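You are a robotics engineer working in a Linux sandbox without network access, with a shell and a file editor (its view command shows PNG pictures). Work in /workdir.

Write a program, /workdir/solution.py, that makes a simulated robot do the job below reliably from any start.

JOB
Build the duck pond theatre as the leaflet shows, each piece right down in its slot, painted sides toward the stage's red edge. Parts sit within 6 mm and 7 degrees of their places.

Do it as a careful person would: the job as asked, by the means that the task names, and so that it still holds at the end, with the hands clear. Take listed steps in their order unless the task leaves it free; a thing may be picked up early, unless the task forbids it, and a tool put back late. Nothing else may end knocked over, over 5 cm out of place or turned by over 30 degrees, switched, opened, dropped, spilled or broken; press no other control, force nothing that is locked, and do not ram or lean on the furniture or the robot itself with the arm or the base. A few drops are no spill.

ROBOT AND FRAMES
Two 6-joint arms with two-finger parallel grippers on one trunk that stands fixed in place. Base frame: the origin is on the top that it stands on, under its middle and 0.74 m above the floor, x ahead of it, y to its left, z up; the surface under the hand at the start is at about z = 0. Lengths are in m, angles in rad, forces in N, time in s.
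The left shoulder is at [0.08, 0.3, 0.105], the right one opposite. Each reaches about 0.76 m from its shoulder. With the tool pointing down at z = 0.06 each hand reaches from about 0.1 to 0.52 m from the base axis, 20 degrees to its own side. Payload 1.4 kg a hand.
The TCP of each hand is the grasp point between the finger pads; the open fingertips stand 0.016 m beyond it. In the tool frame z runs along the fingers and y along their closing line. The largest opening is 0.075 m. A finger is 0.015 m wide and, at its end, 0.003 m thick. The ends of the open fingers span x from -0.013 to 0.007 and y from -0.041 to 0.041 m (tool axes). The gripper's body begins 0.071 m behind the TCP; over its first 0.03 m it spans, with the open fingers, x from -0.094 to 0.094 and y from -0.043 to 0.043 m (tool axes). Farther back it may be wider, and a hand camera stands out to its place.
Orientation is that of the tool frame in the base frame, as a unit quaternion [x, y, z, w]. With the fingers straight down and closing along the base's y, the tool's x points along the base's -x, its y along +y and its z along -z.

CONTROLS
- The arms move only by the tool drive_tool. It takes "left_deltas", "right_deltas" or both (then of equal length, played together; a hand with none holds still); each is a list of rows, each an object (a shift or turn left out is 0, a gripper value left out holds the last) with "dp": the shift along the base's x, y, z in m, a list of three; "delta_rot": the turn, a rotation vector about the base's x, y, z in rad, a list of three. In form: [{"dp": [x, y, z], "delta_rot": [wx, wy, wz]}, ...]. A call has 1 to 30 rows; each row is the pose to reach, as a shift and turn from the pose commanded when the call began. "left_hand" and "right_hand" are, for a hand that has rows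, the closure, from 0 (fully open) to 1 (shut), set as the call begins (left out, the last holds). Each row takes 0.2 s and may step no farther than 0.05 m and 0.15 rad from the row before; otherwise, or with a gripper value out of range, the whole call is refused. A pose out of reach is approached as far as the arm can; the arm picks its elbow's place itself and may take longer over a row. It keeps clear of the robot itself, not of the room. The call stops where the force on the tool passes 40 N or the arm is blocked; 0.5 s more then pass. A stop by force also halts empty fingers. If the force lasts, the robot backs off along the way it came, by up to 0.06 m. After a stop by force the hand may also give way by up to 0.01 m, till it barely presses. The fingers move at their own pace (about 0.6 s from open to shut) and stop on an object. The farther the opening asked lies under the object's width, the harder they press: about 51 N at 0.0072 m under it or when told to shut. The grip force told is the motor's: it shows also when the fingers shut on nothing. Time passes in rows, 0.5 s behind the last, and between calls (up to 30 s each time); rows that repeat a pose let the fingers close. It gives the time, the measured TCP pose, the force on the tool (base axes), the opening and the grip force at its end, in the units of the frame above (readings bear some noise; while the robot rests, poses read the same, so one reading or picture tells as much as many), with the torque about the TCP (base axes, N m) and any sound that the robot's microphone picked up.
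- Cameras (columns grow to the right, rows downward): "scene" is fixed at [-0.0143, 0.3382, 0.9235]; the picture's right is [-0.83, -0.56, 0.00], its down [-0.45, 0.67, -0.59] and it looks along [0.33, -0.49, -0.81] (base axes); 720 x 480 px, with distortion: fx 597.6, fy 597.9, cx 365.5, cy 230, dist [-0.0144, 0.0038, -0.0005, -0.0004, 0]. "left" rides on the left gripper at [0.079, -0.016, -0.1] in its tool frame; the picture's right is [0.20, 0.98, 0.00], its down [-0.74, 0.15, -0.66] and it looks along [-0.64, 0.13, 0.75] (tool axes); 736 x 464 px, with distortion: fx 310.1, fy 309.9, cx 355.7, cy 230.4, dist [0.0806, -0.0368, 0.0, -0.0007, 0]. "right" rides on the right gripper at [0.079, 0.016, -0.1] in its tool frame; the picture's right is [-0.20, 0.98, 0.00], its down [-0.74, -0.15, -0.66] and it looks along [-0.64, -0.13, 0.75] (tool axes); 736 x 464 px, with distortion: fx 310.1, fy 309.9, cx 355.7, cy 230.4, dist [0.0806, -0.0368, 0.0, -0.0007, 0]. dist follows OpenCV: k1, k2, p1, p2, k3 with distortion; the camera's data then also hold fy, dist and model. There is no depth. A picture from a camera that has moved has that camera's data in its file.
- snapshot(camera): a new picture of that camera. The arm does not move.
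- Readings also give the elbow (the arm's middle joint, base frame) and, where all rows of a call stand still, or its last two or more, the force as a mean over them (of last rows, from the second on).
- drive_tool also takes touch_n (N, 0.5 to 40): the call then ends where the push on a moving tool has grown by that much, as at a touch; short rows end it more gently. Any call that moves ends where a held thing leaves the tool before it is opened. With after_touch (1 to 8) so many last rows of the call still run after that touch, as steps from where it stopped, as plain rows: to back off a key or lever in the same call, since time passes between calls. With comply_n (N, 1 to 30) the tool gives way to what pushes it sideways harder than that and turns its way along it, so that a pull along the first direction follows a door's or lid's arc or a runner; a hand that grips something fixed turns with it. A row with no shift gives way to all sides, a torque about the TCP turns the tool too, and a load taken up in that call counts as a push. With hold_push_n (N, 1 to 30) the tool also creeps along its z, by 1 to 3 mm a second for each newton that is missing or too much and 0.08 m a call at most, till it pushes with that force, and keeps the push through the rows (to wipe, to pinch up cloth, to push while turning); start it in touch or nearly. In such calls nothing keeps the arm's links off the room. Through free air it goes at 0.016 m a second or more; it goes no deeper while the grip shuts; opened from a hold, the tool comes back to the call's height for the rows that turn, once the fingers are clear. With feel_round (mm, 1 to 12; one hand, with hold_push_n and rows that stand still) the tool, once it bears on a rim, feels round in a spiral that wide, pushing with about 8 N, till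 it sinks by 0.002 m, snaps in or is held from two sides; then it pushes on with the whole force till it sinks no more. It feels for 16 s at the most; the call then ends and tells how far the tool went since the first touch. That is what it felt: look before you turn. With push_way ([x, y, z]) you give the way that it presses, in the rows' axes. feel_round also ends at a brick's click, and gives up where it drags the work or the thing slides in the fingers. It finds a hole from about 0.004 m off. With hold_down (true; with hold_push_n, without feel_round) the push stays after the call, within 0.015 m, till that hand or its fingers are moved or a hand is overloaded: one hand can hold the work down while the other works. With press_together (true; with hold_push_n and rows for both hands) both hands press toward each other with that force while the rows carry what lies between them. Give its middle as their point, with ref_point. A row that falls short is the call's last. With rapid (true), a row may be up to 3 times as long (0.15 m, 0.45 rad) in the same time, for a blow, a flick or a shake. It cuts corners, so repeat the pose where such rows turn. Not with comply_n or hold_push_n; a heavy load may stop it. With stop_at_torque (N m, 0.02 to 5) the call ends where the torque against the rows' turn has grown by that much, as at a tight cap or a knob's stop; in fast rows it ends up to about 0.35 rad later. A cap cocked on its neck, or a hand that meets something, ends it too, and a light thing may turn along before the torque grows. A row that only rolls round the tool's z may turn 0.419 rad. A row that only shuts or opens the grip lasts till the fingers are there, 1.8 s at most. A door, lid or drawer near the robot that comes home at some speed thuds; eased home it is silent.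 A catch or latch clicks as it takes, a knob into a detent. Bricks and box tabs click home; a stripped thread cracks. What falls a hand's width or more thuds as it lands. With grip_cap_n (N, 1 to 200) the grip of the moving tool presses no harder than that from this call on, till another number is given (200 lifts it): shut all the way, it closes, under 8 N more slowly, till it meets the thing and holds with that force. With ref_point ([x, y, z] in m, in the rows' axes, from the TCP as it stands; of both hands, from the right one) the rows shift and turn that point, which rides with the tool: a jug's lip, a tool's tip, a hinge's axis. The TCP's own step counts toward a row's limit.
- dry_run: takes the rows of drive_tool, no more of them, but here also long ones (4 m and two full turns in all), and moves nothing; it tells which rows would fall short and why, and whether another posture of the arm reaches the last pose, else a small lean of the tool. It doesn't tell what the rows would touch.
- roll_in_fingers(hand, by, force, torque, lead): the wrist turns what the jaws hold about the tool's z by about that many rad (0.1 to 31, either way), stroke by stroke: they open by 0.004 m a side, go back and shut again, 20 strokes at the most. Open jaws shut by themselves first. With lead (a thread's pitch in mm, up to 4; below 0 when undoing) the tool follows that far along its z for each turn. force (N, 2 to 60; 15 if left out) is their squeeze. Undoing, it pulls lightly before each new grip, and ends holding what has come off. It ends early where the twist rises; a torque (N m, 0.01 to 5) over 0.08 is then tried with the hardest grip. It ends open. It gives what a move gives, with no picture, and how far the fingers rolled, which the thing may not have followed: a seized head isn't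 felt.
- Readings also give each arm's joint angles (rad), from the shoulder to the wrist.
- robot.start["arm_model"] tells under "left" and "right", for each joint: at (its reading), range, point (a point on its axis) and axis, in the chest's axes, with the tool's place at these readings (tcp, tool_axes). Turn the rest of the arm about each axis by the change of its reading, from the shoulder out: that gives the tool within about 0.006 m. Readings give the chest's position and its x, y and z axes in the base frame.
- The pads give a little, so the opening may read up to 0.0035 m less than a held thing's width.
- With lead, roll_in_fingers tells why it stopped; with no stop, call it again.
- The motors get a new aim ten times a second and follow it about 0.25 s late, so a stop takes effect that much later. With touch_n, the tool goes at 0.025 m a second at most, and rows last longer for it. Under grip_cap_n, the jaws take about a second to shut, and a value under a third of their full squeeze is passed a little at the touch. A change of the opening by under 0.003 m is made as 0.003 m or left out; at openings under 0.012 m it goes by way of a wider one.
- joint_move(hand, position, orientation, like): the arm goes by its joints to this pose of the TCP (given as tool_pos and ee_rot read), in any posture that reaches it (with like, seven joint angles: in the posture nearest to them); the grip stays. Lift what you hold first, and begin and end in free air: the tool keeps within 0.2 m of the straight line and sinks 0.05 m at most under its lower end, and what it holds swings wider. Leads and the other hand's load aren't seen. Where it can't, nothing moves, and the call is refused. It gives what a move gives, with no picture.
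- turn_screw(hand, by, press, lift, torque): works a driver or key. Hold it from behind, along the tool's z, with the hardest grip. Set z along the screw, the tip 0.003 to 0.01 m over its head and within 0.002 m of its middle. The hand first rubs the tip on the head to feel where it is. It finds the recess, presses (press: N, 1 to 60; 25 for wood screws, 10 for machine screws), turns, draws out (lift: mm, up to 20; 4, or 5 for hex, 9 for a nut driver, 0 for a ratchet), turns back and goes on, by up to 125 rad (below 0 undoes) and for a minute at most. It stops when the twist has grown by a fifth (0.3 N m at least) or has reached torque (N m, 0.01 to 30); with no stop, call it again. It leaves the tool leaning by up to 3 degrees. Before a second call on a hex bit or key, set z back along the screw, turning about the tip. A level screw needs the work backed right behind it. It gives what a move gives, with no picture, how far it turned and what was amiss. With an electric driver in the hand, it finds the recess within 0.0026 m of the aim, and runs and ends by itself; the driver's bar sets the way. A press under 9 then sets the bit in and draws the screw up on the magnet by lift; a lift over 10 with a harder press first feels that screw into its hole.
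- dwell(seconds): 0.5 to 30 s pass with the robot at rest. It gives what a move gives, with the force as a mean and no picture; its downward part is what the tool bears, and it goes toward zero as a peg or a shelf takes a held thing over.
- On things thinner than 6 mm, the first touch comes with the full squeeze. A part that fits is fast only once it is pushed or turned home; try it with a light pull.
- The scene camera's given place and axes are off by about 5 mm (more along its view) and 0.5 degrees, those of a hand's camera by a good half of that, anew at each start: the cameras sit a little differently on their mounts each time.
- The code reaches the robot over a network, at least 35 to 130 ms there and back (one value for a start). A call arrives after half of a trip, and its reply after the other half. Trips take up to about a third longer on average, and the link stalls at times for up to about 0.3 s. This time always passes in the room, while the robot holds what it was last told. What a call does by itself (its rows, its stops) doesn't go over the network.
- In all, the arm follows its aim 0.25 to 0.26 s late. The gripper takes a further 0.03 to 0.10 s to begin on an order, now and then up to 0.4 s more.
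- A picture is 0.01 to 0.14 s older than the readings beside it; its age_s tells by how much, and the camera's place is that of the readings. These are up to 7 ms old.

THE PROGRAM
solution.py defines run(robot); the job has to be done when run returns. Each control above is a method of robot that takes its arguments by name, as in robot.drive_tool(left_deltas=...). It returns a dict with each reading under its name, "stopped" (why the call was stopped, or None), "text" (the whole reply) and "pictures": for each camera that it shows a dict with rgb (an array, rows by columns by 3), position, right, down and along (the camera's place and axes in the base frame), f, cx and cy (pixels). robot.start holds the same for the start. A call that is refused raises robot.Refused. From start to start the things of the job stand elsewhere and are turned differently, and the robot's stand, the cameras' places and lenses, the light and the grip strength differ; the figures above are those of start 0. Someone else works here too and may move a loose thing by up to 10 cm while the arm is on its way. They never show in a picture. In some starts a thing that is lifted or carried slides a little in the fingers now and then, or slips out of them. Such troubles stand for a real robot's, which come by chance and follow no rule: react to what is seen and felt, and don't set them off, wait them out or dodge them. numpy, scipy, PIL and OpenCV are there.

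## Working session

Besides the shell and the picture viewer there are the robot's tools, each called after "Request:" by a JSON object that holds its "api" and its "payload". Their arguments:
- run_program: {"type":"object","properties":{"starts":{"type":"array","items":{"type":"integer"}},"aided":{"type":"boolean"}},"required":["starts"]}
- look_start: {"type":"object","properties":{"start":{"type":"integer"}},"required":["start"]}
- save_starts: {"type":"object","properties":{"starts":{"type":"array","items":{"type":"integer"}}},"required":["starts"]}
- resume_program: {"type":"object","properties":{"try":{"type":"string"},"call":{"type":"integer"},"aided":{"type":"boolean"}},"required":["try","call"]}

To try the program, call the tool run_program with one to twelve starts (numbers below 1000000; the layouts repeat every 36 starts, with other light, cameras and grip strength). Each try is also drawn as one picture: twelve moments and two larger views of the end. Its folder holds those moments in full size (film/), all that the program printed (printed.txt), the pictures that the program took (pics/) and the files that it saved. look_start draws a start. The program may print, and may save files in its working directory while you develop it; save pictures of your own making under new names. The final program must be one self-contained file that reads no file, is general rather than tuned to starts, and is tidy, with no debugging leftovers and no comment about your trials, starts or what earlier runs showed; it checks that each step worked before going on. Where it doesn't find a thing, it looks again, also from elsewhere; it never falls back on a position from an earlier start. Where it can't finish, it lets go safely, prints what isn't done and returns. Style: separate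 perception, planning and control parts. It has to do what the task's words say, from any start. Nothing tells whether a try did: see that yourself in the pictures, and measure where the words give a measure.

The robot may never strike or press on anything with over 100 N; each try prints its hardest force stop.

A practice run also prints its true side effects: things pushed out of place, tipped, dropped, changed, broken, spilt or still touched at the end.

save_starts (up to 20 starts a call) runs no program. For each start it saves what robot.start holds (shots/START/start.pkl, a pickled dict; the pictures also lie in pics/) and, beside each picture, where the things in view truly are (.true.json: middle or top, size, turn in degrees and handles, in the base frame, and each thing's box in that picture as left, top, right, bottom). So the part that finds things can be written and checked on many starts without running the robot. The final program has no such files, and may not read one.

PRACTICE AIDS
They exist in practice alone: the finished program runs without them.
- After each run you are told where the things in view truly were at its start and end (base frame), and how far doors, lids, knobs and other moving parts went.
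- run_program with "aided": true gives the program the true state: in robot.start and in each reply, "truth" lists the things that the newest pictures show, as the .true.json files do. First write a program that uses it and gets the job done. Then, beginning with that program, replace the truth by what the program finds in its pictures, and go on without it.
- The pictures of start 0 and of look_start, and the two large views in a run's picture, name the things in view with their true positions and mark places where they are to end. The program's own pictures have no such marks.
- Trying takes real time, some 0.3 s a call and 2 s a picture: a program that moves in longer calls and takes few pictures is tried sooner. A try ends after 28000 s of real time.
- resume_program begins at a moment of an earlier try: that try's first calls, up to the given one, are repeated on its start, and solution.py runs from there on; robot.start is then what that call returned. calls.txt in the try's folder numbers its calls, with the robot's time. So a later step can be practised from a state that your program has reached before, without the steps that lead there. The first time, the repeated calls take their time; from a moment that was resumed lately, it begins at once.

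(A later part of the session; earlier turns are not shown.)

```bash
cd /workdir; cat src/p2_kit.py src/p3_robot.py
```

```text
# ======================================================================================
# The kit. All in mm. The board's frame: origin on the table under the stage's middle, x toward the back.
# A piece's frame: origin where its shoulder meets the middle of its tab, painted face toward -x.
# ======================================================================================

TABLE, WALL, DARK = (225, 195, 135), (225, 215, 195), (70, 70, 66)
MAT, WOOD, WOOD_SIDE = (85, 128, 115), (232, 208, 150), (135, 118, 80)
WHITE, HOLE, CARD_EDGE, CARD_BACK = (235, 235, 225), (70, 62, 48), (205, 205, 195), (120, 118, 105)
GRASS, POND, BANK, RED, YELLOW = (170, 225, 110), (155, 215, 250), (220, 160, 100), (175, 50, 45), (215, 170, 30)
BROWN, ORANGE = (110, 72, 42), (228, 112, 38)
MAT_TOP, RACK_TOP, STAGE_TOP, TAB_DEPTH = 9, 24, 29, 13
SLOT_WIDTH = 4.4


def tab(length):
    half = length / 2
    return [Wedge((-TAB_DEPTH, -2, 2, -half, half), (0, -2, 2, -half, half), CARD_EDGE)]


def card(outline, paint, decals, tab_length):
    return Shape([Prism(outline, (-2, 2), paint, CARD_EDGE, CARD_BACK, decals)] + tab(tab_length))


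def sky_shape():
    outline = [(105, 0), (105, 140), (-43, 140), (-43, 132), (-62, 132), (-62, 140), (-105, 140), (-105, 0)]
    cloud = merged([ellipse(0, 20, 22, 7.5), ellipse(6, 26, 10, 8), ellipse(-8, 25, 8.5, 6)]) - (0, 20)
    return card(outline, (150, 205, 235), [(cloud + (57, 112), WHITE), (cloud + (1, 96), WHITE)], 100)


def hill_shape():
    light, dark, frame = ellipse(49.5, 0, 89.5, 76), ellipse(-50, 0, 94, 58), rectangle(-103, 103, 0, 90)
    dots = [(ellipse(y, z, 2), WHITE) for y, z in ((48, 62), (30, 58), (12, 50), (2, 38), (-14, 42), (-32, 47))]
    return card(merged([light, dark], frame), (120, 185, 80), [(merged([dark], frame), (85, 155, 65))] + dots, 76)


def tree_shape(crown_colour, dot_colour):
    trunk = [(17, 0), (7, 12), (6, 62), (-6, 62), (-7, 12), (-17, 0)]
    crown = [ellipse(14.5, 70, 17.2), ellipse(-14.5, 70, 17.2), ellipse(0, 88, 21.8)]
    dots = [(ellipse(y, z, 2.7), dot_colour) for y, z in ((9, 98), (-8, 96), (6, 84), (18, 70), (-2, 68), (-17, 73))]
    return card(merged([trunk] + crown), BROWN, [(merged(crown), crown_colour)] + dots, 28)


def wave_shape(crests, height, paint, tab_length):
    top = np.c_[11.0 * np.arange(-crests + 1, crests), height - 5 * (np.arange(2 * crests - 1) % 2)]
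    foam = np.r_[top - (0, 4.8), top[::-1] - (0, 7.0)]
    return card(np.r_[top, [(top[-1, 0], 0), (top[0, 0], 0)]], paint, [(foam, (190, 210, 215))], tab_length)


def duck_shape(scale, tab_length):
    head, beak = ellipse(14.5, 42, 14.2), ellipse(30, 40.5, 9.3, 4)
    outline = merged([ellipse(0, 15, 27.7, 18), head, beak, [(-18, 27), (-33.5, 37), (-27.5, 13), (-18, 13)]])
    decals = [(merged([beak], rectangle(28.5, 45, 0, 60)), ORANGE), (ellipse(-4.5, 16, 14.7, 8.2), (180, 125, 20)),
              (ellipse(17.5, 45.3, 5), WHITE), (ellipse(18.5, 45, 2.6), DARK)]
    return card(outline * scale, YELLOW, [(shape * scale, colour) for shape, colour in decals], tab_length)


def reed_shape():
    heads = [ellipse(10, 35, 4.1, 9), ellipse(-10, 35, 4.1, 9), ellipse(0, 49, 4.1, 9)]
    stalks = [[(13, 0), (15, 26), (-15, 26), (-13, 0)], rectangle(-3.2, 3.2, 20, 44), rectangle(8, 12, 20, 30),
              rectangle(-12, -8, 20, 30)]
    return card(merged(stalks + heads), (62, 130, 58), [(head, BROWN) for head in heads], 13)


def sun_shape():
    """Its origin is where its hook rests on an edge."""
    outline = star(0, 0, 20.4, 15.8, 12, 15)
    return Shape([Prism(outline, (-5.5, 5.5), ORANGE, CARD_EDGE, CARD_BACK, [(ellipse(0, 0, 14.5), (240, 200, 25))])])


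def pillar_shape():
    bands = [(rectangle(-18, 18, 0, 5), YELLOW), (rectangle(-18, 18, 44, 50), YELLOW)]
    top_tab = Wedge((128, -2, 2, -11, 11), (138, -2, 2, -11, 11), CARD_EDGE)
    return Shape([Prism(rectangle(-18, 18, 0, 128), (-5, 5), RED, CARD_EDGE, CARD_BACK, bands), top_tab] + tab(22))


def arch_shape():
    """Its origin is the middle of its underside."""
    y = np.linspace(-128, 128, 25)
    outline = np.r_[np.c_[y, 39.3 - 13 * (y / 128) ** 2], [(128, 0), (-128, 0)]]
    stars = [(star(y, 18.7, r, 0.42 * r, 5, 90), YELLOW) for y, r in ((0, 11), (45, 8.7), (-45, 8.7), (90, 6.4), (-90, 6.4))]
    return Shape([Prism(outline, (-6.5, 6.5), RED, CARD_EDGE, CARD_BACK, [(rectangle(-128, 128, 0, 4), YELLOW)] + stars)])


# In the leaflet's order: name, shape, place in the racks (x, y), slot in the stage (x, y, length).
def kit_list():
    duckling, reed, pillar = duck_shape(0.583, 18), reed_shape(), pillar_shape()
    return [
        ("sky", sky_shape(), (182, 267), (82, 0, 101)),
        ("sun", sun_shape(), None, None),
        ("hill", hill_shape(), (182, -267), (54, 0, 77)),
        ("apple tree", tree_shape((50, 125, 58), (190, 55, 45)), (112, 322), (26, 66, 29)),
        ("cherry tree", tree_shape((215, 150, 175), WHITE), (112, 212), (26, -66, 29)),
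        ("long wave", wave_shape(9, 30, (45, 88, 145), 58), (112, -267), (-2, 0, 59)),
        ("mother duck", duck_shape(1, 30), (42, 318), (-30, 42, 31)),
        ("first duckling", duckling, (42, 204), (-30, -16, 19)),
        ("second duckling", duckling, (42, -206), (-30, -60, 19)),
        ("right reed", reed, (42, -275), (-58, -76, 14)),
        ("left reed", reed, (42, -340), (-58, 76, 14)),
        ("short wave", wave_shape(6, 17, (48, 130, 130), 44), (-23, 267), (-58, 0, 45)),
        ("left pillar", pillar, (-23, -222), (-84, 108, 23)),
        ("right pillar", pillar, (-23, -312), (-84, -108, 23)),
        ("arch", arch_shape(), None, None),
    ]


def board_shape(slots):
    decals = [(rectangle(12, 98, -130, 130), GRASS), (rectangle(-98, -70, -130, 130), BANK)]
    decals += [(rectangle(x - SLOT_WIDTH / 2, x + SLOT_WIDTH / 2, y - size / 2, y + size / 2), HOLE) for x, y, size in slots]
    blocks = [rectangle(x - 11, x + 11, y - 95, y + 95) for x in (182, 112, 42, -23) for y in (267, -267)]
    blocks.append(rectangle(-96, -66, 237, 297))
    return Shape([Prism(rectangle(-98.5, 98, -130, 130), (MAT_TOP, STAGE_TOP), POND, (110, 95, 65), decals=decals, flat=True),
                  Prism(rectangle(-113, 207, -380, 380), (0, MAT_TOP), MAT, (170, 145, 100), flat=True)]
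                 + [Prism(block, (MAT_TOP, RACK_TOP), WOOD, WOOD_SIDE, flat=True) for block in blocks])


LOOSE_PLACES = {"sun": ((-81, 267, 59), (82, -52.5, 161)), "arch": ((162, 0, 9), (-84, 0, 157))}


def room_shape():
    """What the arms keep away from besides the kit, in the robot's base frame."""
    blocks = [((-400, 1000, -1200, 1200), (-100, 0)), ((-65, 65, -65, 65), (0, 800)), ((-50, 250, -70, 70), (580, 780)),
              ((750, 950, -1200, 1200), (0, 1000)), ((-400, 1000, 680, 900), (0, 1000))]
    blocks += [((5, 115, y - 55, y + 55), (0, 150)) for y in (300, -300)]
    return Shape([Wedge((low, *box), (high, *box), WALL) for box, (low, high) in blocks])
# ======================================================================================
# The robot: kinematics and shape
# ======================================================================================

WIDEST_GAP = 0.075
# Sections of a finger in the tool's frame (mm): z, x from and to, inner and outer face beyond half the gap.
FINGER = np.array([(16, -4.4, 6.1, 0, 3), (4, -15.6, 6.1, 0, 5), (-5.7, -23.7, 6.1, 0.3, 6.5),
                   (-49.6, -65.5, 6.6, 3.6, 22.9), (-66, -86, 7, 4, 24)])
FINGER_SHAPES = {side: Shape([Wedge(*np.multiply(pair, (1, 1, 1, side, side)), DARK) for pair in zip(FINGER, FINGER[1:4])])
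                 for side in (1, -1)}


def finger_balls():
    """Balls (x, y, z, radius in mm) that fill a finger."""
    balls = []
    for z in (14.5, 10, 4, -3, -11, -21, -33, -46, -58):
        back, front, inner, outer = (np.interp(-z, -FINGER[:, 0], FINGER[:, k]) for k in range(1, 5))
        radius = (outer - inner) / 2
        for x in np.linspace(back + 0.7 * radius, front - 0.7 * radius, int((front - back) / max(1.7 * radius, 5)) + 1):
            balls.append((x, inner + radius, z, radius))
    return np.array(balls)


PAD = np.array([(x, 0, z) for z, back in ((14.5, -5), (10, -9), (5, -14), (0, -17)) for x in np.linspace(back, 5, 4)]) * MM
PINCH = PAD.mean(0)


class Chain:
    """One arm as built. Joint angles come as arrays of six, or stacks of them."""
    LOW = np.array([-2.583, -1.536, 0.035, -1.536, 0.035, -2.059])
    HIGH = np.array([3.019, 2.059, 3.054, 1.536, 3.107, 2.059])
    SHOULDER, UPPER, FORE, WRIST = 0.02, 0.264, np.array([0.245, 0, 0.06]), 0.074
    TOOL = np.array([0.044, 0, 0.1662])
    FLANGE = about(1, np.pi / 2)
    MASSES = np.array([0.9, 0.9, 0.45, 0.4, 0.7])

    def __init__(self, hand):
        self.side = 1 if hand == "right" else -1
        self.foot = np.array([0.06, -0.3 * self.side, 0.105])
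        lens = np.array([79, 16.5 * self.side, -100])
        across, along = unit(np.array([[-0.203 * self.side, 0.979, 0], [-0.643, -0.133 * self.side, 0.754]]))
        self.mount = pose(lens * MM, Rotation.from_matrix(np.c_[across, np.cross(along, across), along]).as_matrix())
        camera = lens + (8, 2 * self.side, -9)
        rigid = [(x, y, -76, 6) for x in np.linspace(-89, 2, 8) for y in (-38, 38)]
        rigid += [(x, y, -76, 6) for x in (-89, 2) for y in (-24, -8, 8, 24)]
        rigid += [(x, y, -85, 14) for x in np.linspace(-80, -7, 4) for y in np.linspace(-29, 29, 4)]
        rigid += [(-44, 0, z, 34) for z in (-115, -140, -165)] + [(-85, 0, -108, 20), (*camera, 20)]
        rigid += [(*spot, 8) for spot in np.linspace(camera, (-20, 0, -135), 8)[1:-1]]
        finger = finger_balls()
        self.hand = np.vstack([finger, finger * (1, -1, 1, 1), rigid]) * MM
        self.sliding = np.r_[np.ones(len(finger)), -np.ones(len(finger)), np.zeros(len(rigid))]
        self.radii = np.r_[self.hand[:, 3], [0.04] * 2, [0.042] * 7, [0.042] * 6]

    def frames(self, q):
        """The tool's pose, a point on each joint's axis, and the axes."""
        q = np.moveaxis(np.asarray(q, float), -1, 0)
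        turret = about(2, self.side * q[0])
        upper, fore = turret @ about(1, q[1]), turret @ about(1, q[1] + q[2] - np.pi / 2)
        wrist = fore @ about(1, q[3])
        head = wrist @ about(2, self.side * (np.pi / 2 - q[4]))
        tool = head @ about(0, self.side * q[5]) @ self.FLANGE
        links = [0 * turret[..., 0], self.SHOULDER * turret[..., 0], self.UPPER * upper[..., 2], fore @ self.FORE,
                 self.WRIST * wrist[..., 0], 0 * turret[..., 0]]
        points = self.foot + np.cumsum(np.stack(links, -2), -2)
        axes = [self.side * turret[..., 2]] + [turret[..., 1]] * 3 + [-self.side * wrist[..., 2], self.side * head[..., 0]]
        return pose(points[..., 5, :] + tool @ self.TOOL, tool), points, np.stack(axes, -2)

    def tool(self, q):
        return self.frames(q)[0]

    def solve(self, tool):
        """The joint angles for a pose of the tool; not a number where the arm is too short."""
        wrist = tool[..., :3, 3] - tool[..., :3, :3] @ self.TOOL - self.foot
        yaw = np.arctan2(wrist[..., 1], wrist[..., 0])
        head = about(2, -yaw) @ tool[..., :3, :3] @ self.FLANGE.T
        swing = np.arcsin(np.clip(head[..., 1, 0], -1, 1))
        pitch = np.arctan2(-head[..., 0, 0], -head[..., 2, 0]) + np.pi / 2
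        rest = about(2, -swing) @ about(1, -pitch) @ head
        out = np.hypot(wrist[..., 0], wrist[..., 1]) - self.SHOULDER - self.WRIST * np.cos(pitch)
        up = wrist[..., 2] + self.WRIST * np.sin(pitch)
        fore = np.linalg.norm(self.FORE)
        cosine = (out ** 2 + up ** 2 - self.UPPER ** 2 - fore ** 2) / (2 * self.UPPER * fore)
        bend = np.arccos(np.where(np.abs(cosine) < 1, cosine, np.nan))
        shoulder = np.arctan2(out, up) - np.arctan2(fore * np.sin(bend), self.UPPER + fore * np.cos(bend))
        elbow = bend + np.arctan2(self.FORE[2], self.FORE[0])
        return np.stack([self.side * yaw, shoulder, elbow, pitch - shoulder - elbow + np.pi / 2, np.pi / 2 - self.side * swing,
                         self.side * np.arctan2(rest[..., 2, 1], rest[..., 1, 1])], -1)

    def margin(self, q):
        """How far the joints are from their limits, and the elbow from being straight."""
        least = np.minimum(np.minimum(q - self.LOW, self.HIGH - q).min(-1), 0.35 * (q[..., 2] - 0.3))
        return np.nan_to_num(least, nan=-1)

    def load(self, q):
        """The torques of the arm's weight about its joints."""
        tool, points, axes = self.frames(q)
        centres = np.concatenate([(points[..., 1:5, :] + points[..., 2:, :]) / 2, carry(tool, [(-0.04, 0, -0.11)])], -2)
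        carried = np.triu(np.ones((6, 6)))[:, 1:] * self.MASSES * 9.81
        moments = carried @ centres - carried.sum(1)[:, None] * points
        return moments[..., 0] * axes[..., 1] - moments[..., 1] * axes[..., 0]

    def hand_balls(self, gap):
        return self.hand[:, :3] + np.outer(self.sliding, (0, gap / 2, 0))

    def balls(self, q, gap):
        """The centres of balls that fill the hand, the wrist (2), the forearm (7) and the upper arm (6)."""
        tool, points, axes = self.frames(q)
        shoulder, elbow, wrist, head = (points[..., k:k + 1, :] for k in range(1, 5))
        return np.concatenate([carry(tool, self.hand_balls(gap)), head, head - 0.045 * self.side * axes[..., 4:5, :],
                               wrist + (elbow - wrist) * np.linspace(0, 1, 7)[:, None],
                               elbow + (shoulder - elbow) * np.linspace(0, 1, 7)[1:, None]], -2)


CHAINS = {hand: Chain(hand) for hand in HANDS}


def finger_bodies(tool, gap):
    return [Body(FINGER_SHAPES[side], tool @ pose((0, side * gap / 2, 0))) for side in (1, -1)]
```

```bash
cd /workdir; cat src/p4_edges.py src/p5_belief.py
```

```text
# ======================================================================================
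# Perception: fitting the model's edges to pictures
# ======================================================================================


class View:
    """A picture, its lens, the pose of its camera in the board's frame, and how far off the robot covers each pixel."""

    def __init__(self, picture):
        self.image = np.asarray(picture["rgb"], np.float32)
        self.size = np.array(self.image.shape[1::-1])
        self.focal = np.array([picture["f"], picture.get("fy", picture["f"])])
        self.centre = np.array([picture["cx"], picture["cy"]])
        self.lens = np.array(picture.get("dist", np.zeros(5)), float)
        axes = Rotation.from_matrix(np.c_[picture["right"], picture["down"], picture["along"]]).as_matrix()
        self.told = pose(picture["position"], axes)
        self.pose = self.told.copy()
        self.cover = np.full(self.image.shape[:2], np.inf, np.float32)
        self._slopes = {}

    def pixels(self, local):
        x, y = (local[..., :2] / np.maximum(local[..., 2:], 1e-3)).T
        k1, k2, p1, p2, k3 = self.lens
        r = np.minimum(x * x + y * y, 2.4)
        gain = 1 + r * (k1 + r * (k2 + r * k3))
        bent = np.stack([x * gain + 2 * p1 * x * y + p2 * (r + 2 * x * x),
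                         y * gain + 2 * p2 * x * y + p1 * (r + 2 * y * y)]).T
        return bent * self.focal + self.centre

    def project(self, points):
        return self.pixels(carry(inverse(self.pose), points))

    def pixel_rates(self, points):
        """How the points' pixels change as they move, n x 2 x 3."""
        here = self.project(points)
        return np.stack([(self.project(points + step) - here) / 1e-5 for step in np.eye(3) * 1e-5], axis=2)

    def rays(self, pixels):
        matrix = np.array([[self.focal[0], 0, self.centre[0]], [0, self.focal[1], self.centre[1]], [0, 0, 1]])
        flat = cv2.undistortPoints(np.asarray(pixels, float).reshape(-1, 1, 2), matrix, self.lens)[:, 0]
        return unit(np.c_[flat, np.ones(len(flat))]) @ self.pose[:3, :3].T

    def shows(self, points, border=4):
        local = carry(inverse(self.pose), points)
        pixels = self.pixels(local)
        shown = (local[:, 2] > 0.02) & (pixels > border).all(1) & (pixels < self.size - 1 - border).all(1)
        cells = pixels[shown].astype(int)
        shown[shown] = local[shown, 2] < self.cover[cells[:, 1], cells[:, 0]]
        return shown

    def cover_with(self, centres, radii):
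        local = carry(inverse(self.pose), centres)
        for index in np.argsort(-local[:, 2]):
            spot, radius = local[index], radii[index]
            way = unit(spot)
            sideways = unit(np.cross(way, (0.1, 1, 0)))
            rim = spot + 1.1 * radius * ellipse(0, 0, 1) @ np.array([sideways, np.cross(way, sideways)])
            if rim[:, 2].max() > 0.01 and way[2] > 0.15:
                rim[:, 2] = np.maximum(rim[:, 2], 0.01)
                outline = cv2.convexHull(self.pixels(rim).astype(np.int32))
                cv2.fillConvexPoly(self.cover, outline, float(spot[2] - radius))

    def colours(self, pixels):
        grid = np.asarray(pixels, np.float32).reshape(len(pixels), -1, 2)
        found = cv2.remap(self.image, grid[..., 0], grid[..., 1], cv2.INTER_LINEAR, borderMode=cv2.BORDER_REPLICATE)
        return found.reshape(*np.shape(pixels)[:-1], 3)

    def slopes(self, blur):
        """Colour gradients along columns and rows, scaled so that a step's peak is its height."""
        if blur not in self._slopes:
            soft = cv2.GaussianBlur(self.image, (0, 0), blur)
            self._slopes[blur] = np.concatenate(np.gradient(soft, axis=(1, 0)), axis=2) * 2.5 * blur
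        return self._slopes[blur]


def trace(origin, rays, bodies, shrink=0.0):
    """The distance to the first body along each ray, and the colour expected there."""
    reach = np.full(len(rays), np.inf)
    colours = np.where(rays[:, 2:] < -0.3, TABLE, WALL).astype(float)
    for body in bodies:
        start, ways = carry(inverse(body.pose), origin), rays @ body.pose[:3, :3]
        middle, radius = (body.shape.low + body.shape.high) / 2, np.linalg.norm(body.shape.high - body.shape.low) / 2
        offset = middle - start
        near = np.flatnonzero(offset @ offset - np.maximum(ways @ offset, 0) ** 2 < (radius + MM) ** 2)
        for solid in body.shape.solids if len(near) else ():
            hit, distance, colour = solid.cast(start, ways[near], shrink, body.pose[2, :3])
            nearer = distance < reach[near[hit]]
            hit = near[hit[nearer]]
            reach[hit], colours[hit] = distance[nearer], colour[nearer]
    return reach, colours


class Edges:
    """The edge points of a body that a view should show, with the colour step expected across each."""
    LEAST_STEP = 22

    def __init__(self, view, body, scene, pitch=4.0):
        self.view, self.body = view, body
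        shape, eye = body.shape, view.pose[:3, 3]
        points = carry(body.pose, shape.points)
        facing = np.einsum("nfc,nc->nf", shape.facets, shape.points - carry(inverse(body.pose), eye))
        chosen = np.flatnonzero(view.shows(points) & (facing[:, 0] * facing[:, 1] <= 0))
        along = view.project(points[chosen] + shape.directions[chosen] @ body.pose[:3, :3].T * shape.SPACING)
        along -= view.project(points[chosen])
        dense = shape.rank[chosen] < np.linalg.norm(along, axis=1) / pitch
        chosen, along = chosen[dense], unit(along[dense])
        lengths = np.linalg.norm(points[chosen] - eye, axis=1)
        clear = trace(eye, unit(points[chosen] - eye), scene, 0.3 * MM)[0] > lengths - 0.5 * MM
        chosen, along = chosen[clear], along[clear]
        normals, steps = np.c_[-along[:, 1], along[:, 0]], np.zeros((len(chosen), 3))
        if len(chosen):
            pixels = view.project(points[chosen])
            sides = trace(eye, view.rays(np.r_[pixels + 1.3 * normals, pixels - 1.3 * normals]), scene)[1]
            steps = sides[:len(chosen)] - sides[len(chosen):]
        strong = np.linalg.norm(steps, axis=1) > self.LEAST_STEP
        self.index, self.normals = chosen[strong], normals[strong]
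        self.heights, self.tints = np.linalg.norm(steps[strong], axis=1), unit(steps[strong])
        self.found = self.strengths = self.misses = None

    def __len__(self):
        return len(self.index)

    def points(self):
        return carry(self.body.pose, self.body.shape.points[self.index])

    def search(self, span, most=4):
        """Finds the likeliest real edges along each point's normal, within span pixels."""
        offsets = np.arange(-span - 1, span + 1.01, 0.5)
        pixels = self.view.project(self.points())
        line = pixels[:, None] + offsets[:, None] * self.normals[:, None]
        along = np.c_[self.normals[:, 1], -self.normals[:, 0]][:, None]
        profile = sum(self.view.colours(line + side * along) for side in (-1, 0, 1)) / 3
        steps = profile[:, 3:] + profile[:, 2:-1] - profile[:, 1:-2] - profile[:, :-3]
        matching = np.einsum("nkc,nc->nk", steps, self.tints)
        sizes = np.linalg.norm(steps, axis=2)
        response = np.where(matching > 0.45 * sizes, np.sqrt(np.abs(matching) * sizes), 0)
        before, here, after = response[:, :-2], response[:, 1:-1], response[:, 2:]
        peak = (here >= before) & (here > after) & (before > 0) & (after > 0)
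        strength = np.where(peak, np.clip((here - 8) / (0.35 * self.heights[:, None] + 10), 0, 1), 0)
        places = offsets[2:-3] + 0.25 + 0.25 * (before - after) / np.minimum(before - 2 * here + after, -1e-6)
        best = np.argsort(-strength + 0.01 * np.abs(offsets[2:-3]), axis=1)[:, :most]
        self.strengths = np.take_along_axis(strength, best, 1)
        places = np.where(self.strengths > 0, np.take_along_axis(places, best, 1), 0)
        self.found = places + (pixels * self.normals).sum(1)[:, None]

    def weigh(self, width):
        """Each point's distance to its best edge at this width of doubt, and its weight."""
        gaps = self.found - (self.view.project(self.points()) * self.normals).sum(1)[:, None]
        weights = self.strengths / (1 + (gaps / width) ** 2) ** 2
        best = weights.argmax(1)[:, None]
        gaps, strengths = np.take_along_axis(gaps, best, 1)[:, 0], np.take_along_axis(self.strengths, best, 1)[:, 0]
        self.misses = np.where(strengths > 0.25, np.abs(gaps), np.inf)
        return gaps, weights.max(1)


class Fit:
    """Moves the loose cameras and bodies, within their joint covariance, till the model's edges meet the pictures'."""
    NOISE = 0.9

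    def __init__(self, views, targets, scene, loose, covariance):
        self.views, self.targets, self.scene, self.loose = views, targets, scene, loose
        self.start = [thing.pose.copy() for thing in loose]
        values, vectors = np.linalg.eigh(covariance)
        kept = values > 1e-14
        self.root = vectors[:, kept] * np.sqrt(values[kept])
        self.state = np.zeros(kept.sum())
        self.information = np.eye(kept.sum())
        self.sets = []

    def _place(self, state):
        self.state = state
        for thing, start, step in zip(self.loose, self.start, (self.root @ state).reshape(-1, 6)):
            thing.pose = nudged(start, step)

    def _sample(self, pitch):
        sets = (Edges(view, body, self.scene, pitch) for view in self.views for body in self.targets)
        self.sets = [edges for edges in sets if len(edges)]

    def _rates(self, edges):
        points = edges.points()
        rates = edges.view.pixel_rates(points)
        full = np.zeros((len(points), 2, len(self.root)))
        for place, thing in enumerate(self.loose):
            sign = 1 if thing is edges.body else -1 if thing is edges.view else 0
            if sign:
                arms = (points - thing.pose[:3, 3])[:, None]
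                full[:, :, 6 * place:6 * place + 6] = sign * np.concatenate([rates, np.cross(arms, rates)], axis=2)
        return full @ self.root

    def hunt(self, rng, draws=500):
        """A random search that narrows down on the best overlap of the edges, from blurred to sharp."""
        width = np.eye(len(self.state)) * 1.3
        for _ in range(9):
            self._sample(9.0)
            if not self.sets:
                return
            rates = [self._rates(edges) for edges in self.sets]
            across = np.vstack([np.einsum("nc,ncp->np", e.normals, r) for e, r in zip(self.sets, rates)])
            doubt = np.percentile(np.linalg.norm(across @ width, axis=1), 75)
            if doubt < 1.6:
                return
            blur = min((1.5, 2.5, 4.0, 7.0), key=lambda b: abs(b - 0.35 * doubt))
            for _ in range(2):
                centre = np.zeros(len(self.state)) if _ == 0 else centre
                steps = centre + rng.standard_normal((draws, len(self.state))) @ width.T
                steps[0] = centre
                scores = self._overlap(rates, steps, blur, rng) - 0.002 * np.square(self.state + steps).sum(1)
                best = steps[np.argsort(-scores)[:draws // 25]]
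                weights = np.linspace(1, 0.1, len(best)) ** 3
                centre = weights @ best / weights.sum()
                width = np.linalg.cholesky(0.7 * np.cov(best.T).reshape(width.shape) + 0.3 * width @ width.T * 0.6)
            self._place(self.state + centre)

    def _overlap(self, rates, steps, blur, rng):
        total, count = np.zeros(len(steps)), 0
        share = min(1.0, 350 / sum(len(edges) for edges in self.sets))
        for edges, rate in zip(self.sets, rates):
            some = rng.random(len(edges)) < share
            view = edges.view
            pixels = view.project(edges.points()[some]) + np.einsum("ncp,sp->snc", rate[some], steps)
            cells = np.clip(np.rint(pixels).astype(int), 0, view.size - 1)
            pattern = (edges.normals[some, :, None] * edges.tints[some, None]).reshape(-1, 6)
            slopes = view.slopes(blur)[cells[..., 1], cells[..., 0]]
            match = np.einsum("snk,nk->sn", slopes, pattern)
            match = np.maximum(match, 0) ** 2 / (np.linalg.norm(slopes, axis=2) + 1e-3)
            total += np.tanh(match / (0.4 * edges.heights[some] + 10)).sum(1)
            count += some.sum()
        return total / max(count, 1)

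    def refine(self, stages=((7, (4.0, 2.5, 1.6)), (3, (1.2, 0.8, 0.8)))):
        for span, widths in stages:
            self._sample(4.0)
            for edges in self.sets:
                edges.search(span)
            across = [np.einsum("nc,ncp->np", edges.normals, self._rates(edges)) for edges in self.sets]
            for width in np.repeat(widths, 2):
                self.information, pull = np.eye(len(self.state)), -self.state
                for edges, rates in zip(self.sets, across):
                    gaps, weights = edges.weigh(width)
                    weighted = rates.T * weights / max(self.NOISE, width) ** 2
                    self.information = self.information + weighted @ rates
                    pull = pull + weighted @ gaps
                self._place(self.state + np.linalg.solve(self.information, pull))
        for edges in self.sets:
            edges.weigh(1.0)
        return self

    def covariance(self):
        return self.root @ np.linalg.solve(self.information, self.root.T)

    def support(self, body=None, view=None):
        """How many edge points were expected, and the share that lie on a real edge."""
        misses = [e.misses for e in self.sets if body in (None, e.body) and view in (None, e.view)]
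        misses = np.concatenate(misses) if misses else np.zeros(0)
        return len(misses), float((misses < 1.0).sum() / max(len(misses), 1))
# ======================================================================================
# Perception: what is known of the arms' errors and of where things are
# ======================================================================================


class Belief:
    """A Kalman filter over named blocks of six numbers: joint errors, or small steps from an anchoring pose."""
    DRIFT = np.array([0.0012, 0.0009, 0.0012, 0.002, 0.002, 0.003])

    def __init__(self):
        self.blocks, self.anchors, self.carriers = {}, {}, {}
        self.state, self.covariance = np.zeros(0), np.zeros((0, 0))
        self.readings, self.ways, self.gaps = {}, {hand: np.zeros(6) for hand in HANDS}, {}
        for hand, chain in CHAINS.items():
            self.reset((hand, "foot"), spread([0.004] * 3, [0.015] * 3), pose(chain.foot))
            self.reset((hand, "mount"), spread([0.0025] * 3, [0.0045] * 3), chain.mount)
            self.reset((hand, "zero"), spread(0.008, 0.01, 0.01, 0.03, 0.04, 0.04))
            self.reset((hand, "flex"), spread(0, 0.0004, 0.0005, 0.003, 0.005, 0), values=(0, 0.0008, 0.0012, 0.007, 0.013, 0))
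            self.reset((hand, "play"), spread(0.001, 0, 0, 0.0015, 0.0015, 0.001), values=(0.002, 0, 0, 0.001, 0.001, 0))
            self.reset((hand, "drift"), spread(self.DRIFT))

    def reset(self, name, covariance, anchor=None, carrier=None, values=0):
        if name not in self.blocks:
            self.blocks[name] = slice(len(self.state), len(self.state) + 6)
            self.state, self.covariance = np.pad(self.state, (0, 6)), np.pad(self.covariance, (0, 6))
        block = self.blocks[name]
        self.covariance[block] = self.covariance[:, block] = 0
        self.state[block], self.covariance[block, block] = values, covariance
        self.anchors[name], self.carriers[name] = anchor, carrier

    def loosen(self, name, covariance):
        self.covariance[self.blocks[name], self.blocks[name]] += covariance

    def doubt(self, name):
        return self.covariance[self.blocks[name], self.blocks[name]]

    def __getitem__(self, name):
        values = self.state[self.blocks[name]]
        return values if self.anchors[name] is None else nudged(self.anchors[name], values)

    def read(self, hand, joints, gap):
        """Takes in new readings; the part of the joints' errors that follows no rule fades as the arm moves."""
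        moved = joints - self.readings.get(hand, joints)
        self.readings[hand], self.gaps[hand] = joints, gap
        self.ways[hand] = np.clip(self.ways[hand] + moved / 0.002, -1, 1)
        kept = np.exp(-np.linalg.norm(moved) / 0.6)
        block = self.blocks[hand, "drift"]
        self.state[block] *= kept
        self.covariance[block] *= kept
        self.covariance[:, block] *= kept
        self.loosen((hand, "drift"), spread(self.DRIFT) * (1 - kept ** 2))

    def joint_errors(self, hand, joints, ways):
        """True joint angles less those read, for joints that last moved the given ways."""
        load = CHAINS[hand].load(joints)
        slack = np.where(np.isin(np.arange(6), (0, 5)), -ways, np.tanh(load / 0.05))
        return self[hand, "zero"] + self[hand, "drift"] + self[hand, "flex"] * load + self[hand, "play"] * slack

    def joints(self, hand):
        return self.readings[hand] + self.joint_errors(hand, self.readings[hand], self.ways[hand])

    def stand(self, hand):
        """The frame that an arm's chain is given in, in the board's frame."""
        return inverse(self["board"]) @ self[hand, "foot"] @ pose(-CHAINS[hand].foot)

    def tool(self, hand):
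        return self.stand(hand) @ CHAINS[hand].tool(self.joints(hand))

    def where(self, name):
        """The pose of a camera or a piece in the board's frame."""
        if name in HANDS:
            return self.tool(name) @ self[name, "mount"]
        if name == "scene":
            return inverse(self["board"]) @ self[name]
        return self.tool(self.carriers[name]) @ self[name] if self.carriers[name] else self[name]

    def _rates(self, function, name, *hands):
        """How a pose that depends on the named block, the board and these hands changes with the state."""
        blocks = [block for key, block in self.blocks.items() if key in (name, "board") or key[0] in hands]
        here, rates = function(), np.zeros((6, len(self.state)))
        for index in np.r_[tuple(blocks)]:
            if self.covariance[index, index] > 0:
                self.state[index] += 1e-6
                rates[:, index] = difference(function(), here) / 1e-6
                self.state[index] -= 1e-6
        return rates

    def rates(self, names):
        return np.vstack([self._rates(lambda: self.where(name), name, name, self.carriers.get(name)) for name in names])

    def absorb(self, rates, prior, steps, posterior):
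        """Takes in a fit that began with the prior covariance and ended at these steps with the posterior one."""
        gain = self.covariance @ rates.T @ np.linalg.pinv(prior, rcond=1e-13, hermitian=True)
        self.state += gain @ steps
        self.covariance -= gain @ (prior - posterior) @ gain.T
        self.covariance = (self.covariance + self.covariance.T) / 2

    def hand_over(self, name, carrier):
        """From now on the piece moves with this hand, or with the board if there is none."""
        def relative():
            return inverse(self.tool(carrier)) @ self.where(name) if carrier else self.where(name)

        block, change = self.blocks[name], np.eye(len(self.state))
        change[block] = self._rates(relative, name, carrier, self.carriers[name])
        self.anchors[name], self.carriers[name], self.state[block] = relative(), carrier, 0
        self.covariance = change @ self.covariance @ change.T

    def lay_flat(self, name):
        """A piece that hangs free in a hand lies flat between the pads, whatever was thought before."""
        grip, block = self[name], self.blocks[name]
        normal = grip[:3, np.abs(grip[1, :3]).argmax()]
        axes = turn(np.cross(normal, (0, np.sign(normal[1]), 0))) @ grip[:3, :3]
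        spot = carry(inverse(grip), PINCH) * (np.abs(axes[1]) < 0.5)
        self.anchors[name], self.state[block] = pose(PINCH - axes @ spot, axes), 0
        across = np.r_[block][[1, 3, 5]]
        self.covariance[across] = self.covariance[:, across] = 0
        self.let_slip(name, spread(0.0002, 0.0002, 0.0002, 0.006, 0.004, 0.006))

    def let_slip(self, name, covariance):
        """Allows for a step of a held piece about the pinch, in the tool's axes."""
        self.loosen(name, swung(covariance, self[name][:3, 3] - PINCH))
```

```bash
cd /workdir; cat src/p6_eyes.py src/p7_plan.py
```

```text
# ======================================================================================
# Perception: the world as seen
# ======================================================================================


class Piece(Body):
    """A part of the kit, the place where it belongs, and how deep it sinks in there and in its rack."""

    def __init__(self, name, shape, start, goal, depth):
        super().__init__(shape, start)
        self.name, self.goal, self.depth, self.done = name, goal, depth, False


class World:
    """The board, the pieces and the room, in the board's frame."""
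    IN_SLOT = spread(0.0002, 0.0005, 0.0002, 0.003, 0.012, 0.008)

    def __init__(self):
        self.belief, kit = Belief(), kit_list()
        self.board = Body(board_shape([slot for *_, slot in kit if slot]), np.eye(4))
        self.room = Body(room_shape(), np.eye(4))
        self.pieces = {}
        for name, shape, rack, slot in kit:
            start = pose(np.r_[rack, RACK_TOP] * MM) if slot else pose(np.array(LOOSE_PLACES[name][0]) * MM)
            goal = pose(np.r_[slot[:2], STAGE_TOP] * MM) if slot else pose(np.array(LOOSE_PLACES[name][1]) * MM)
            self.pieces[name] = Piece(name, shape, start, goal, TAB_DEPTH * MM)
            self.belief.reset(name, self.IN_SLOT if slot else spread([0.002] * 3, [0.02] * 3), start)

    def update(self):
        self.room.pose = inverse(self.belief["board"])
        for name, piece in self.pieces.items():
            piece.pose = self.belief.where(name)

    def held_by(self, hand):
        return next((piece for name, piece in self.pieces.items() if self.belief.carriers[name] == hand), None)

    def arm_balls(self, hand):
        belief = self.belief
        return carry(belief.stand(hand), CHAINS[hand].balls(belief.joints(hand), belief.gaps[hand]))


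class Eyes:
    """Takes pictures and corrects the belief by them."""
    CAMERA_NOISE = spread([0.0001] * 3, [0.0007] * 3)
    PIECE_NOISE = spread([0.00008] * 3, [0.0015] * 3)

    def __init__(self, robot, world):
        self.robot, self.world, self.belief = robot, world, world.belief
        self.rng = np.random.default_rng(0)

    def view(self, camera):
        view = View(self.robot.snapshot(camera=camera)["pictures"][camera])
        view.camera = camera
        return view

    def place(self, view):
        """Gives the view its camera's pose and marks what the arms hide; returns all that may show in it."""
        self.world.update()
        view.pose = self.belief.where(view.camera)
        view.cover[:] = np.inf
        scene = [self.world.board, *self.world.pieces.values()]
        for hand, chain in CHAINS.items():
            solid = np.ones(len(chain.radii), bool)
            if view.camera != "scene":
                solid[:len(chain.hand)] = chain.hand[:, 2] < (-0.05 if hand == view.camera else -0.04)
                scene += finger_bodies(self.belief.tool(hand), self.belief.gaps[hand])
            balls = self.world.arm_balls(hand)
            solid &= np.linalg.norm(balls - view.pose[:3, 3], axis=1) > chain.radii + 0.03
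            view.cover_with(balls[solid], chain.radii[solid] + (0.005 if hand == view.camera else 0.008))
        return scene

    def fit(self, view, pieces):
        scene = self.place(view)
        rates = self.belief.rates([view.camera] + [piece.name for piece in pieces])
        prior = rates @ self.belief.covariance @ rates.T + block_diag(self.CAMERA_NOISE, *[self.PIECE_NOISE] * len(pieces))
        fit = Fit([view], [self.world.board, *pieces], scene, [view, *pieces], prior)
        fit.hunt(self.rng)
        fit.evidence = rates, prior
        return fit.refine()

    def take_in(self, fit):
        self.belief.absorb(*fit.evidence, fit.root @ fit.state, fit.covariance())
        self.world.update()

    def look(self, camera, *pieces):
        """Corrects the belief by a new picture. Tells whether the board and the pieces were seen about as expected."""
        view, best = self.view(camera), None
        for attempt in range(3):
            fit = self.fit(view, pieces)
            fit.least = min([share for count, share in map(fit.support, fit.targets) if count >= 25], default=0)
            if best is None or fit.least > best.least:
                best = fit
            if best.least > 0.6:
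                break
        REPORT(best, attempt)
        if best.least > 0.45:
            self.take_in(best)
        return best.least > 0.45

    def calibrate_mount(self, hand):
        """Finds where the camera sits on the hand from the outline of the fingers."""
        view, name = self.view(hand), (hand, "mount")
        fingers, chain = finger_bodies(np.eye(4), self.belief.gaps[hand]), CHAINS[hand]
        prior = self.belief.doubt(name) + 4 * self.CAMERA_NOISE
        best = None
        for _ in range(3):
            view.pose = self.belief[name]
            rear = chain.hand[:, 2] < -0.04
            view.cover_with(chain.hand_balls(self.belief.gaps[hand])[rear][:-7], chain.hand[rear, 3][:-7] + 0.01)
            fit = Fit([view], fingers, fingers, [view], prior)
            fit.hunt(self.rng)
            fit.refine()
            if best is None or fit.support()[1] > best.support()[1]:
                best = fit
            if best.support()[1] > 0.8:
                break
        REPORT(best, 0)
        if best.support()[1] > 0.55:
            self.belief.absorb(np.eye(len(self.belief.state))[self.belief.blocks[name]], prior, best.root @ best.state, best.covariance())
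        return best.support()[1] > 0.55

    def find_board(self):
        """Finds the board anywhere on the table, first by its colours and then by its edges."""
        view = self.view("scene")
        if "scene" not in self.belief.blocks:
            self.belief.reset("scene", spread([0.006] * 3, [0.009] * 3), view.told)
        self.belief.reset("board", np.zeros((6, 6)), np.eye(4))
        self.place(view)
        above = np.array([0, 0, 50.0])
        rays = unit(np.array(list(itertools.product(np.arange(-0.135, 0.23, 0.012), np.arange(-0.405, 0.41, 0.015), [0]))) - above)
        reach, colours = trace(above, rays, [self.world.board])
        spots = above + rays * np.minimum(reach, above[2])[:, None]
        soft = cv2.GaussianBlur(view.image, (0, 0), 2.5)
        centre, span = np.array([0.32, -0.1, 0.0]), np.array([0.16, 0.28, 0.3])
        for count in ((13, 23, 7), (7, 7, 7), (7, 7, 7)):
            guesses = centre + span * np.array(list(itertools.product(*(np.linspace(-1, 1, n) for n in count))))
            frames = pose(guesses * (1, 1, 0), about(2, guesses[:, 2]))
            centre, span = guesses[np.argmax([likeness(view, soft, carry(frame, spots), colours) for frame in frames])], 2.4 * span / count
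        self.belief.reset("board", spread(0.008, 0.008, 0.002, 0, 0, 0.025), pose(centre * (1, 1, 0), about(2, centre[2])))
        for _ in range(3):
            fit = self.fit(view, [])
            REPORT(fit, 0)
            if fit.support()[1] > 0.45:
                self.take_in(fit)
                return True
        return False


def likeness(view, image, points, colours):
    """How well the colours of a picture at these points go with those expected."""
    shown = view.shows(points)
    if shown.sum() < 0.2 * len(points):
        return -1.0
    cells = view.project(points[shown]).astype(int)
    seen, expected = image[cells[:, 1], cells[:, 0]], colours[shown]
    seen, expected = seen - seen.mean(0), expected - expected.mean(0)
    return (seen * expected).sum() / np.sqrt((seen ** 2).sum() * (expected ** 2).sum() + 1)
# ======================================================================================
# Planning
# ======================================================================================

UP = np.array([0, 0, 1.0])


def other(hand):
    return HANDS[hand == "left"]


def nearest(bodies, centres, radii, horizon=0.04):
    """For each set of balls the least distance to the bodies, up to the horizon."""
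    least = np.full(centres.shape[:-1], horizon)
    radii = np.broadcast_to(radii, least.shape)
    for body in bodies:
        local = carry(inverse(body.pose), centres)
        near = np.maximum(body.shape.low - local, local - body.shape.high).max(-1) - radii < least
        if near.any():
            least[near] = np.minimum(least[near], body.shape.distance(local[near]) - radii[near])
    return least.min(-1)


def between(first, first_radii, second, second_radii):
    """The least distance between two sets of balls."""
    squares = (first ** 2).sum(-1)[..., :, None] + (second ** 2).sum(-1)[..., None, :] - 2 * first @ np.swapaxes(second, -1, -2)
    return (np.sqrt(np.maximum(squares, 0)) - first_radii[:, None] - second_radii).min((-1, -2))


class Space:
    """The room that one arm has, with a certain gap between its fingers and perhaps a piece between them."""
    LEAST_MARGIN = 0.045

    def __init__(self, world, hand, gap, held=None, grip=None, without=(), extra=(), alone=False):
        world.update()
        self.chain, self.gap, self.stand = CHAINS[hand], gap, world.belief.stand(hand)
        self.bodies = [world.board, world.room, *extra] + [p for p in world.pieces.values() if p is not held and p not in without]
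        self.load = None if held is None else carry(grip, held.shape.points[held.shape.rank < 0.12])
        self.rival = None if alone else world.arm_balls(other(hand))
        self.errors = world.belief.joint_errors(hand, world.belief.readings[hand], np.zeros(6))

    def solve(self, tool):
        return self.chain.solve(inverse(self.stand) @ tool)

    def tool(self, q):
        return self.stand @ self.chain.tool(q)

    def margin(self, q):
        return np.minimum(self.chain.margin(q), self.chain.margin(q - self.errors))

    def clearance(self, q, with_load=True):
        """For a stack of joint angles; where a joint is too near its limit there is none."""
        reached = self.margin(q) > self.LEAST_MARGIN
        result, q = np.full(len(q), -1.0), q[reached]
        if len(q):
            centres, radii = carry(self.stand, self.chain.balls(q, self.gap)), self.chain.radii
            if self.load is not None and with_load:
                centres = np.concatenate([carry(self.tool(q), self.load), centres], 1)
                radii = np.r_[np.full(len(self.load), MM), radii]
            least = nearest(self.bodies, centres[:, :-5], radii[:-5])
            least = np.minimum(least, 2 * (between(centres[:, :-15], radii[:-15], centres[:, -9:], radii[-9:]) - 0.012))
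            if self.rival is not None:
                least = np.minimum(least, between(centres, radii, self.rival, self.chain.radii) - 0.02)
            result[reached] = least
        return result

    def line(self, tool, shift, step=0.004):
        """Joint angles along a straight shift of the tool."""
        count = int(np.ceil(np.linalg.norm(shift) / step))
        return self.solve(shifted(tool, np.linspace(0, 1, count + 1)[:, None] * shift))

    def way_out(self, tool):
        """The best straight shift in the plane of the pads that takes the fingers clear, and the clearance on it."""
        best = (-np.inf, None, -1)
        for angle in np.radians([0, 20, -20, 40, -40, 65, -65, 90, -90]):
            way = tool[:3, :3] @ (np.sin(angle), 0, -np.cos(angle))
            clearances = self.clearance(self.line(tool, 0.1 * way, 0.005))
            for end in range(3, len(clearances)):
                least = clearances[:end + 1].min()
                if clearances[end] > 0.009 and least > 0:
                    score = min(least, 0.004) * 1000 - 0.4 * abs(angle) - 0.08 * end + 40 * min(clearances[end], 0.016)
                    best = max(best, (score, 0.005 * end * way, least), key=lambda option: option[0])
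        return best[1:]


class Router:
    """Finds paths in joint space that keep more room the farther they are from their ends."""
    ROOM = 0.018
    WEIGHTS = np.array([0.45, 0.45, 0.35, 0.26, 0.2, 0.12])

    def __init__(self, space, start, goal, rng):
        self.space, self.rng, self.ends = space, rng, np.array([start, goal])
        self.at_ends = space.clearance(self.ends)

    def length(self, step):
        return np.linalg.norm(step * self.WEIGHTS, axis=-1)

    def free(self, a, b):
        q = np.linspace(a, b, int(self.length(b - a) / 0.006) + 2)
        needed = np.minimum(self.room, (self.at_ends - 0.0015 + 0.12 * self.length(q[:, None] - self.ends)).min(1))
        return all((self.space.clearance(q[part]) >= needed[part]).all() for part in (np.s_[3::6], np.s_[:]))

    def route(self):
        for self.room in (self.ROOM, self.ROOM / 2):
            path = list(self.ends) if self.free(*self.ends) else self._grown()
            if path:
                return self._shortened(path)
        return None

    def _grown(self):
        chain = self.space.chain
        low, high = np.maximum(self.ends.min(0) - 0.8, chain.LOW), np.minimum(self.ends.max(0) + 0.8, chain.HIGH)
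        trees = [[[end]] for end in self.ends]
        for attempt in range(700):
            grown, opposite = trees[attempt % 2], trees[1 - attempt % 2]
            aim = self.rng.uniform(low, high)
            branch = min(grown, key=lambda path: self.length(path[-1] - aim))
            if attempt < 8 or self.rng.random() < 0.25:
                branch = grown[-1] if attempt < 8 else grown[self.rng.integers(len(grown))]
                shift = 0.04 * UP + self.rng.normal(0, 0.002 if attempt < 8 else 0.03, 3)
                aim = self.space.solve(nudged(self.space.tool(branch[-1]), np.r_[shift, self.rng.normal(0, 0.02 if attempt < 8 else 0.15, 3)]))
            if np.isnan(aim).any():
                continue
            node = branch[-1] + (aim - branch[-1]) * min(1, self.rng.uniform(0.04, 0.16) / self.length(aim - branch[-1]))
            if self.free(branch[-1], node):
                grown.append(branch + [node])
                meeting = min(opposite, key=lambda path: self.length(path[-1] - node))
                if self.free(node, meeting[-1]):
                    path = grown[-1] + meeting[::-1]
                    return path[::-1] if attempt % 2 else path
        return None

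    def _shortened(self, path):
        kept, here = [path[0]], 0
        while here < len(path) - 1:
            here = next(k for k in range(len(path) - 1, here, -1) if k == here + 1 or self.free(path[here], path[k]))
            kept.append(path[here])
        return kept


class Grasp:
    """A way to take a piece and to set it in: the hand, and the tool's pose in the piece's frame."""
    CLEAR = 0.006

    def __init__(self, hand, tool, width, score):
        self.hand, self.tool, self.width, self.score = hand, tool, width, score
        self.gap = width + 0.010


def face_grasps(piece):
    """Poses of the tool that pinch the piece by its faces, with a mark for how well each holds it."""
    solid = piece.shape.solids[0]
    step = np.clip((solid.high - solid.low)[:2] / 12, 0.003, 0.011)
    middle = (solid.high + solid.low) / 2
    offsets = [np.arange(-int(h / s), int(h / s) + 1) * s for h, s in zip((solid.high - solid.low)[:2] / 2, step)]
    spots = np.array([(middle[2], middle[0] + y, middle[1] + z) for y in offsets[0] for z in offsets[1]])
    tools, marks = [], []
    for side, tilt in itertools.product((1, -1), np.radians(np.arange(-100, 101, 10))):
        axes = about(0, tilt) @ np.array([[0, side, 0], [side, 0, 0], [0, 0, -1]])
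        frames = pose(spots - axes @ PINCH, axes)
        cover = (solid.distance(carry(frames, PAD)) < -0.0008).mean(1)
        mark = 4 * np.minimum(cover, 0.85) - 14 * np.abs(spots[:, 1]) - 3 * spots[:, 2] - 0.3 * tilt ** 2
        tools.append(frames[cover > 0.45])
        marks.append(mark[cover > 0.45])
    return np.concatenate(tools), np.concatenate(marks), solid.high[2] - solid.low[2]


def choose_grasp(world, piece, hands=HANDS):
    """The best grasp that can both draw the piece out where it is and set it in where it belongs."""
    tools, marks, width = face_grasps(piece)
    gap, rise = Grasp(None, None, width, 0).gap, (piece.depth + Grasp.CLEAR) * UP
    found = []
    for hand in hands:
        spaces = [Space(world, hand, gap, without=[piece], extra=[Body(piece.shape, place)], alone=True) for place in (piece.pose, piece.goal)]
        bare = Space(world, hand, width, without=[piece], alone=True)
        q = np.array([bare.solve(shifted(place @ tools, lift)) for place in (piece.pose, piece.goal) for lift in (0 * UP, rise)])
        margins = bare.margin(q).min(0)
        scores = marks + 7 * np.minimum(margins, 0.2)
        order = [k for k in np.argsort(-scores) if margins[k] > Space.LEAST_MARGIN + 0.01]
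        for batch in np.array_split(order, len(order) // 120 + 1):
            if len(batch) == 0 or (len(found) > 12 and scores[batch[0]] + 2 < sorted(g.score for g in found)[-12]):
                break
            low = np.minimum(spaces[0].clearance(q[0, batch]), spaces[1].clearance(q[2, batch]))
            for k, least in zip(batch[low > 0.002], low[low > 0.002]):
                found.append(Grasp(hand, tools[k], width, scores[k] + 400 * min(least, 0.005)))
                found[-1].spaces, found[-1].bare, found[-1].q = spaces, bare, q[:, k]
    for grasp in sorted(found, key=lambda g: -g.score)[:60]:
        if grasp.bare.clearance(grasp.q[1::2]).min() > 0.002 and all(
                space.way_out(place @ grasp.tool)[1] > 0.0015 for space, place in zip(grasp.spaces, (piece.pose, piece.goal))):
            return grasp
    return None


def choose_view(world, space, hand, points, facing, rng, distance=0.15, room=0.02):
    """Joint angles from which the hand's camera sees the points best: from the side they face, and from no
    nearer than the distance."""
    chain, mount, target, here = space.chain, world.belief[hand, "mount"], points.mean(0), world.belief.joints(hand)
    scene = [world.board, *world.pieces.values()]

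    def framed(local):
        slopes = local[..., :2] / np.maximum(local[..., 2:], 1e-3)
        return np.minimum(1.05 - np.abs(slopes[..., 0]), np.minimum(slopes[..., 1] + 0.68, 0.6 * np.abs(slopes[..., 0]) - 0.05 - slopes[..., 1]))

    def share_seen(camera):
        eye = camera[:3, 3]
        lengths, rays = np.linalg.norm(points - eye, axis=1), unit(points - eye)
        seen = (trace(eye, rays, scene, 0.3 * MM)[0] > lengths - MM) & (framed(rays @ camera[:3, :3]) > 0)
        along = np.clip((space.rival - eye) @ rays.T, 0, lengths)
        gaps = np.linalg.norm(eye + along[..., None] * rays - space.rival[:, None], axis=2)
        return (seen & (gaps > chain.radii[:, None]).all(0)).mean()

    q, best = rng.uniform(chain.LOW, chain.HIGH, (30000, 6)), []
    q[:, 0] = rng.uniform(-1.3, 1.7, len(q))
    for scatter in (0.25, 0.12, 0.06):
        cameras = space.tool(q) @ mount
        offsets = cameras[:, :3, 3] - target
        lengths = np.linalg.norm(offsets, axis=1)
        scores = np.log(np.maximum(offsets @ unit(np.asarray(facing, float)), 1e-3) / lengths) - np.abs(np.log(lengths / distance))
        scores += 4 * np.minimum(framed(carry(inverse(cameras), target[None])[:, 0]), 0.25) - 0.06 * np.linalg.norm(q - here, axis=1)
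        order = np.flatnonzero((space.margin(q) > 0.08) & (cameras[:, 2, 3] > 0.05) & (offsets[:, 2] > 0.01))
        order = order[np.argsort(-scores[order])][:300]
        order = order[space.clearance(q[order]) > room][:25]
        best = sorted(best + [(scores[k] + 3 * share_seen(cameras[k]), q[k]) for k in order], key=lambda option: -option[0])[:5]
        if not best:
            return None
        q = np.vstack([angles + rng.normal(0, scatter, (500, 6)) for _, angles in best])
    return best[0][1]
```

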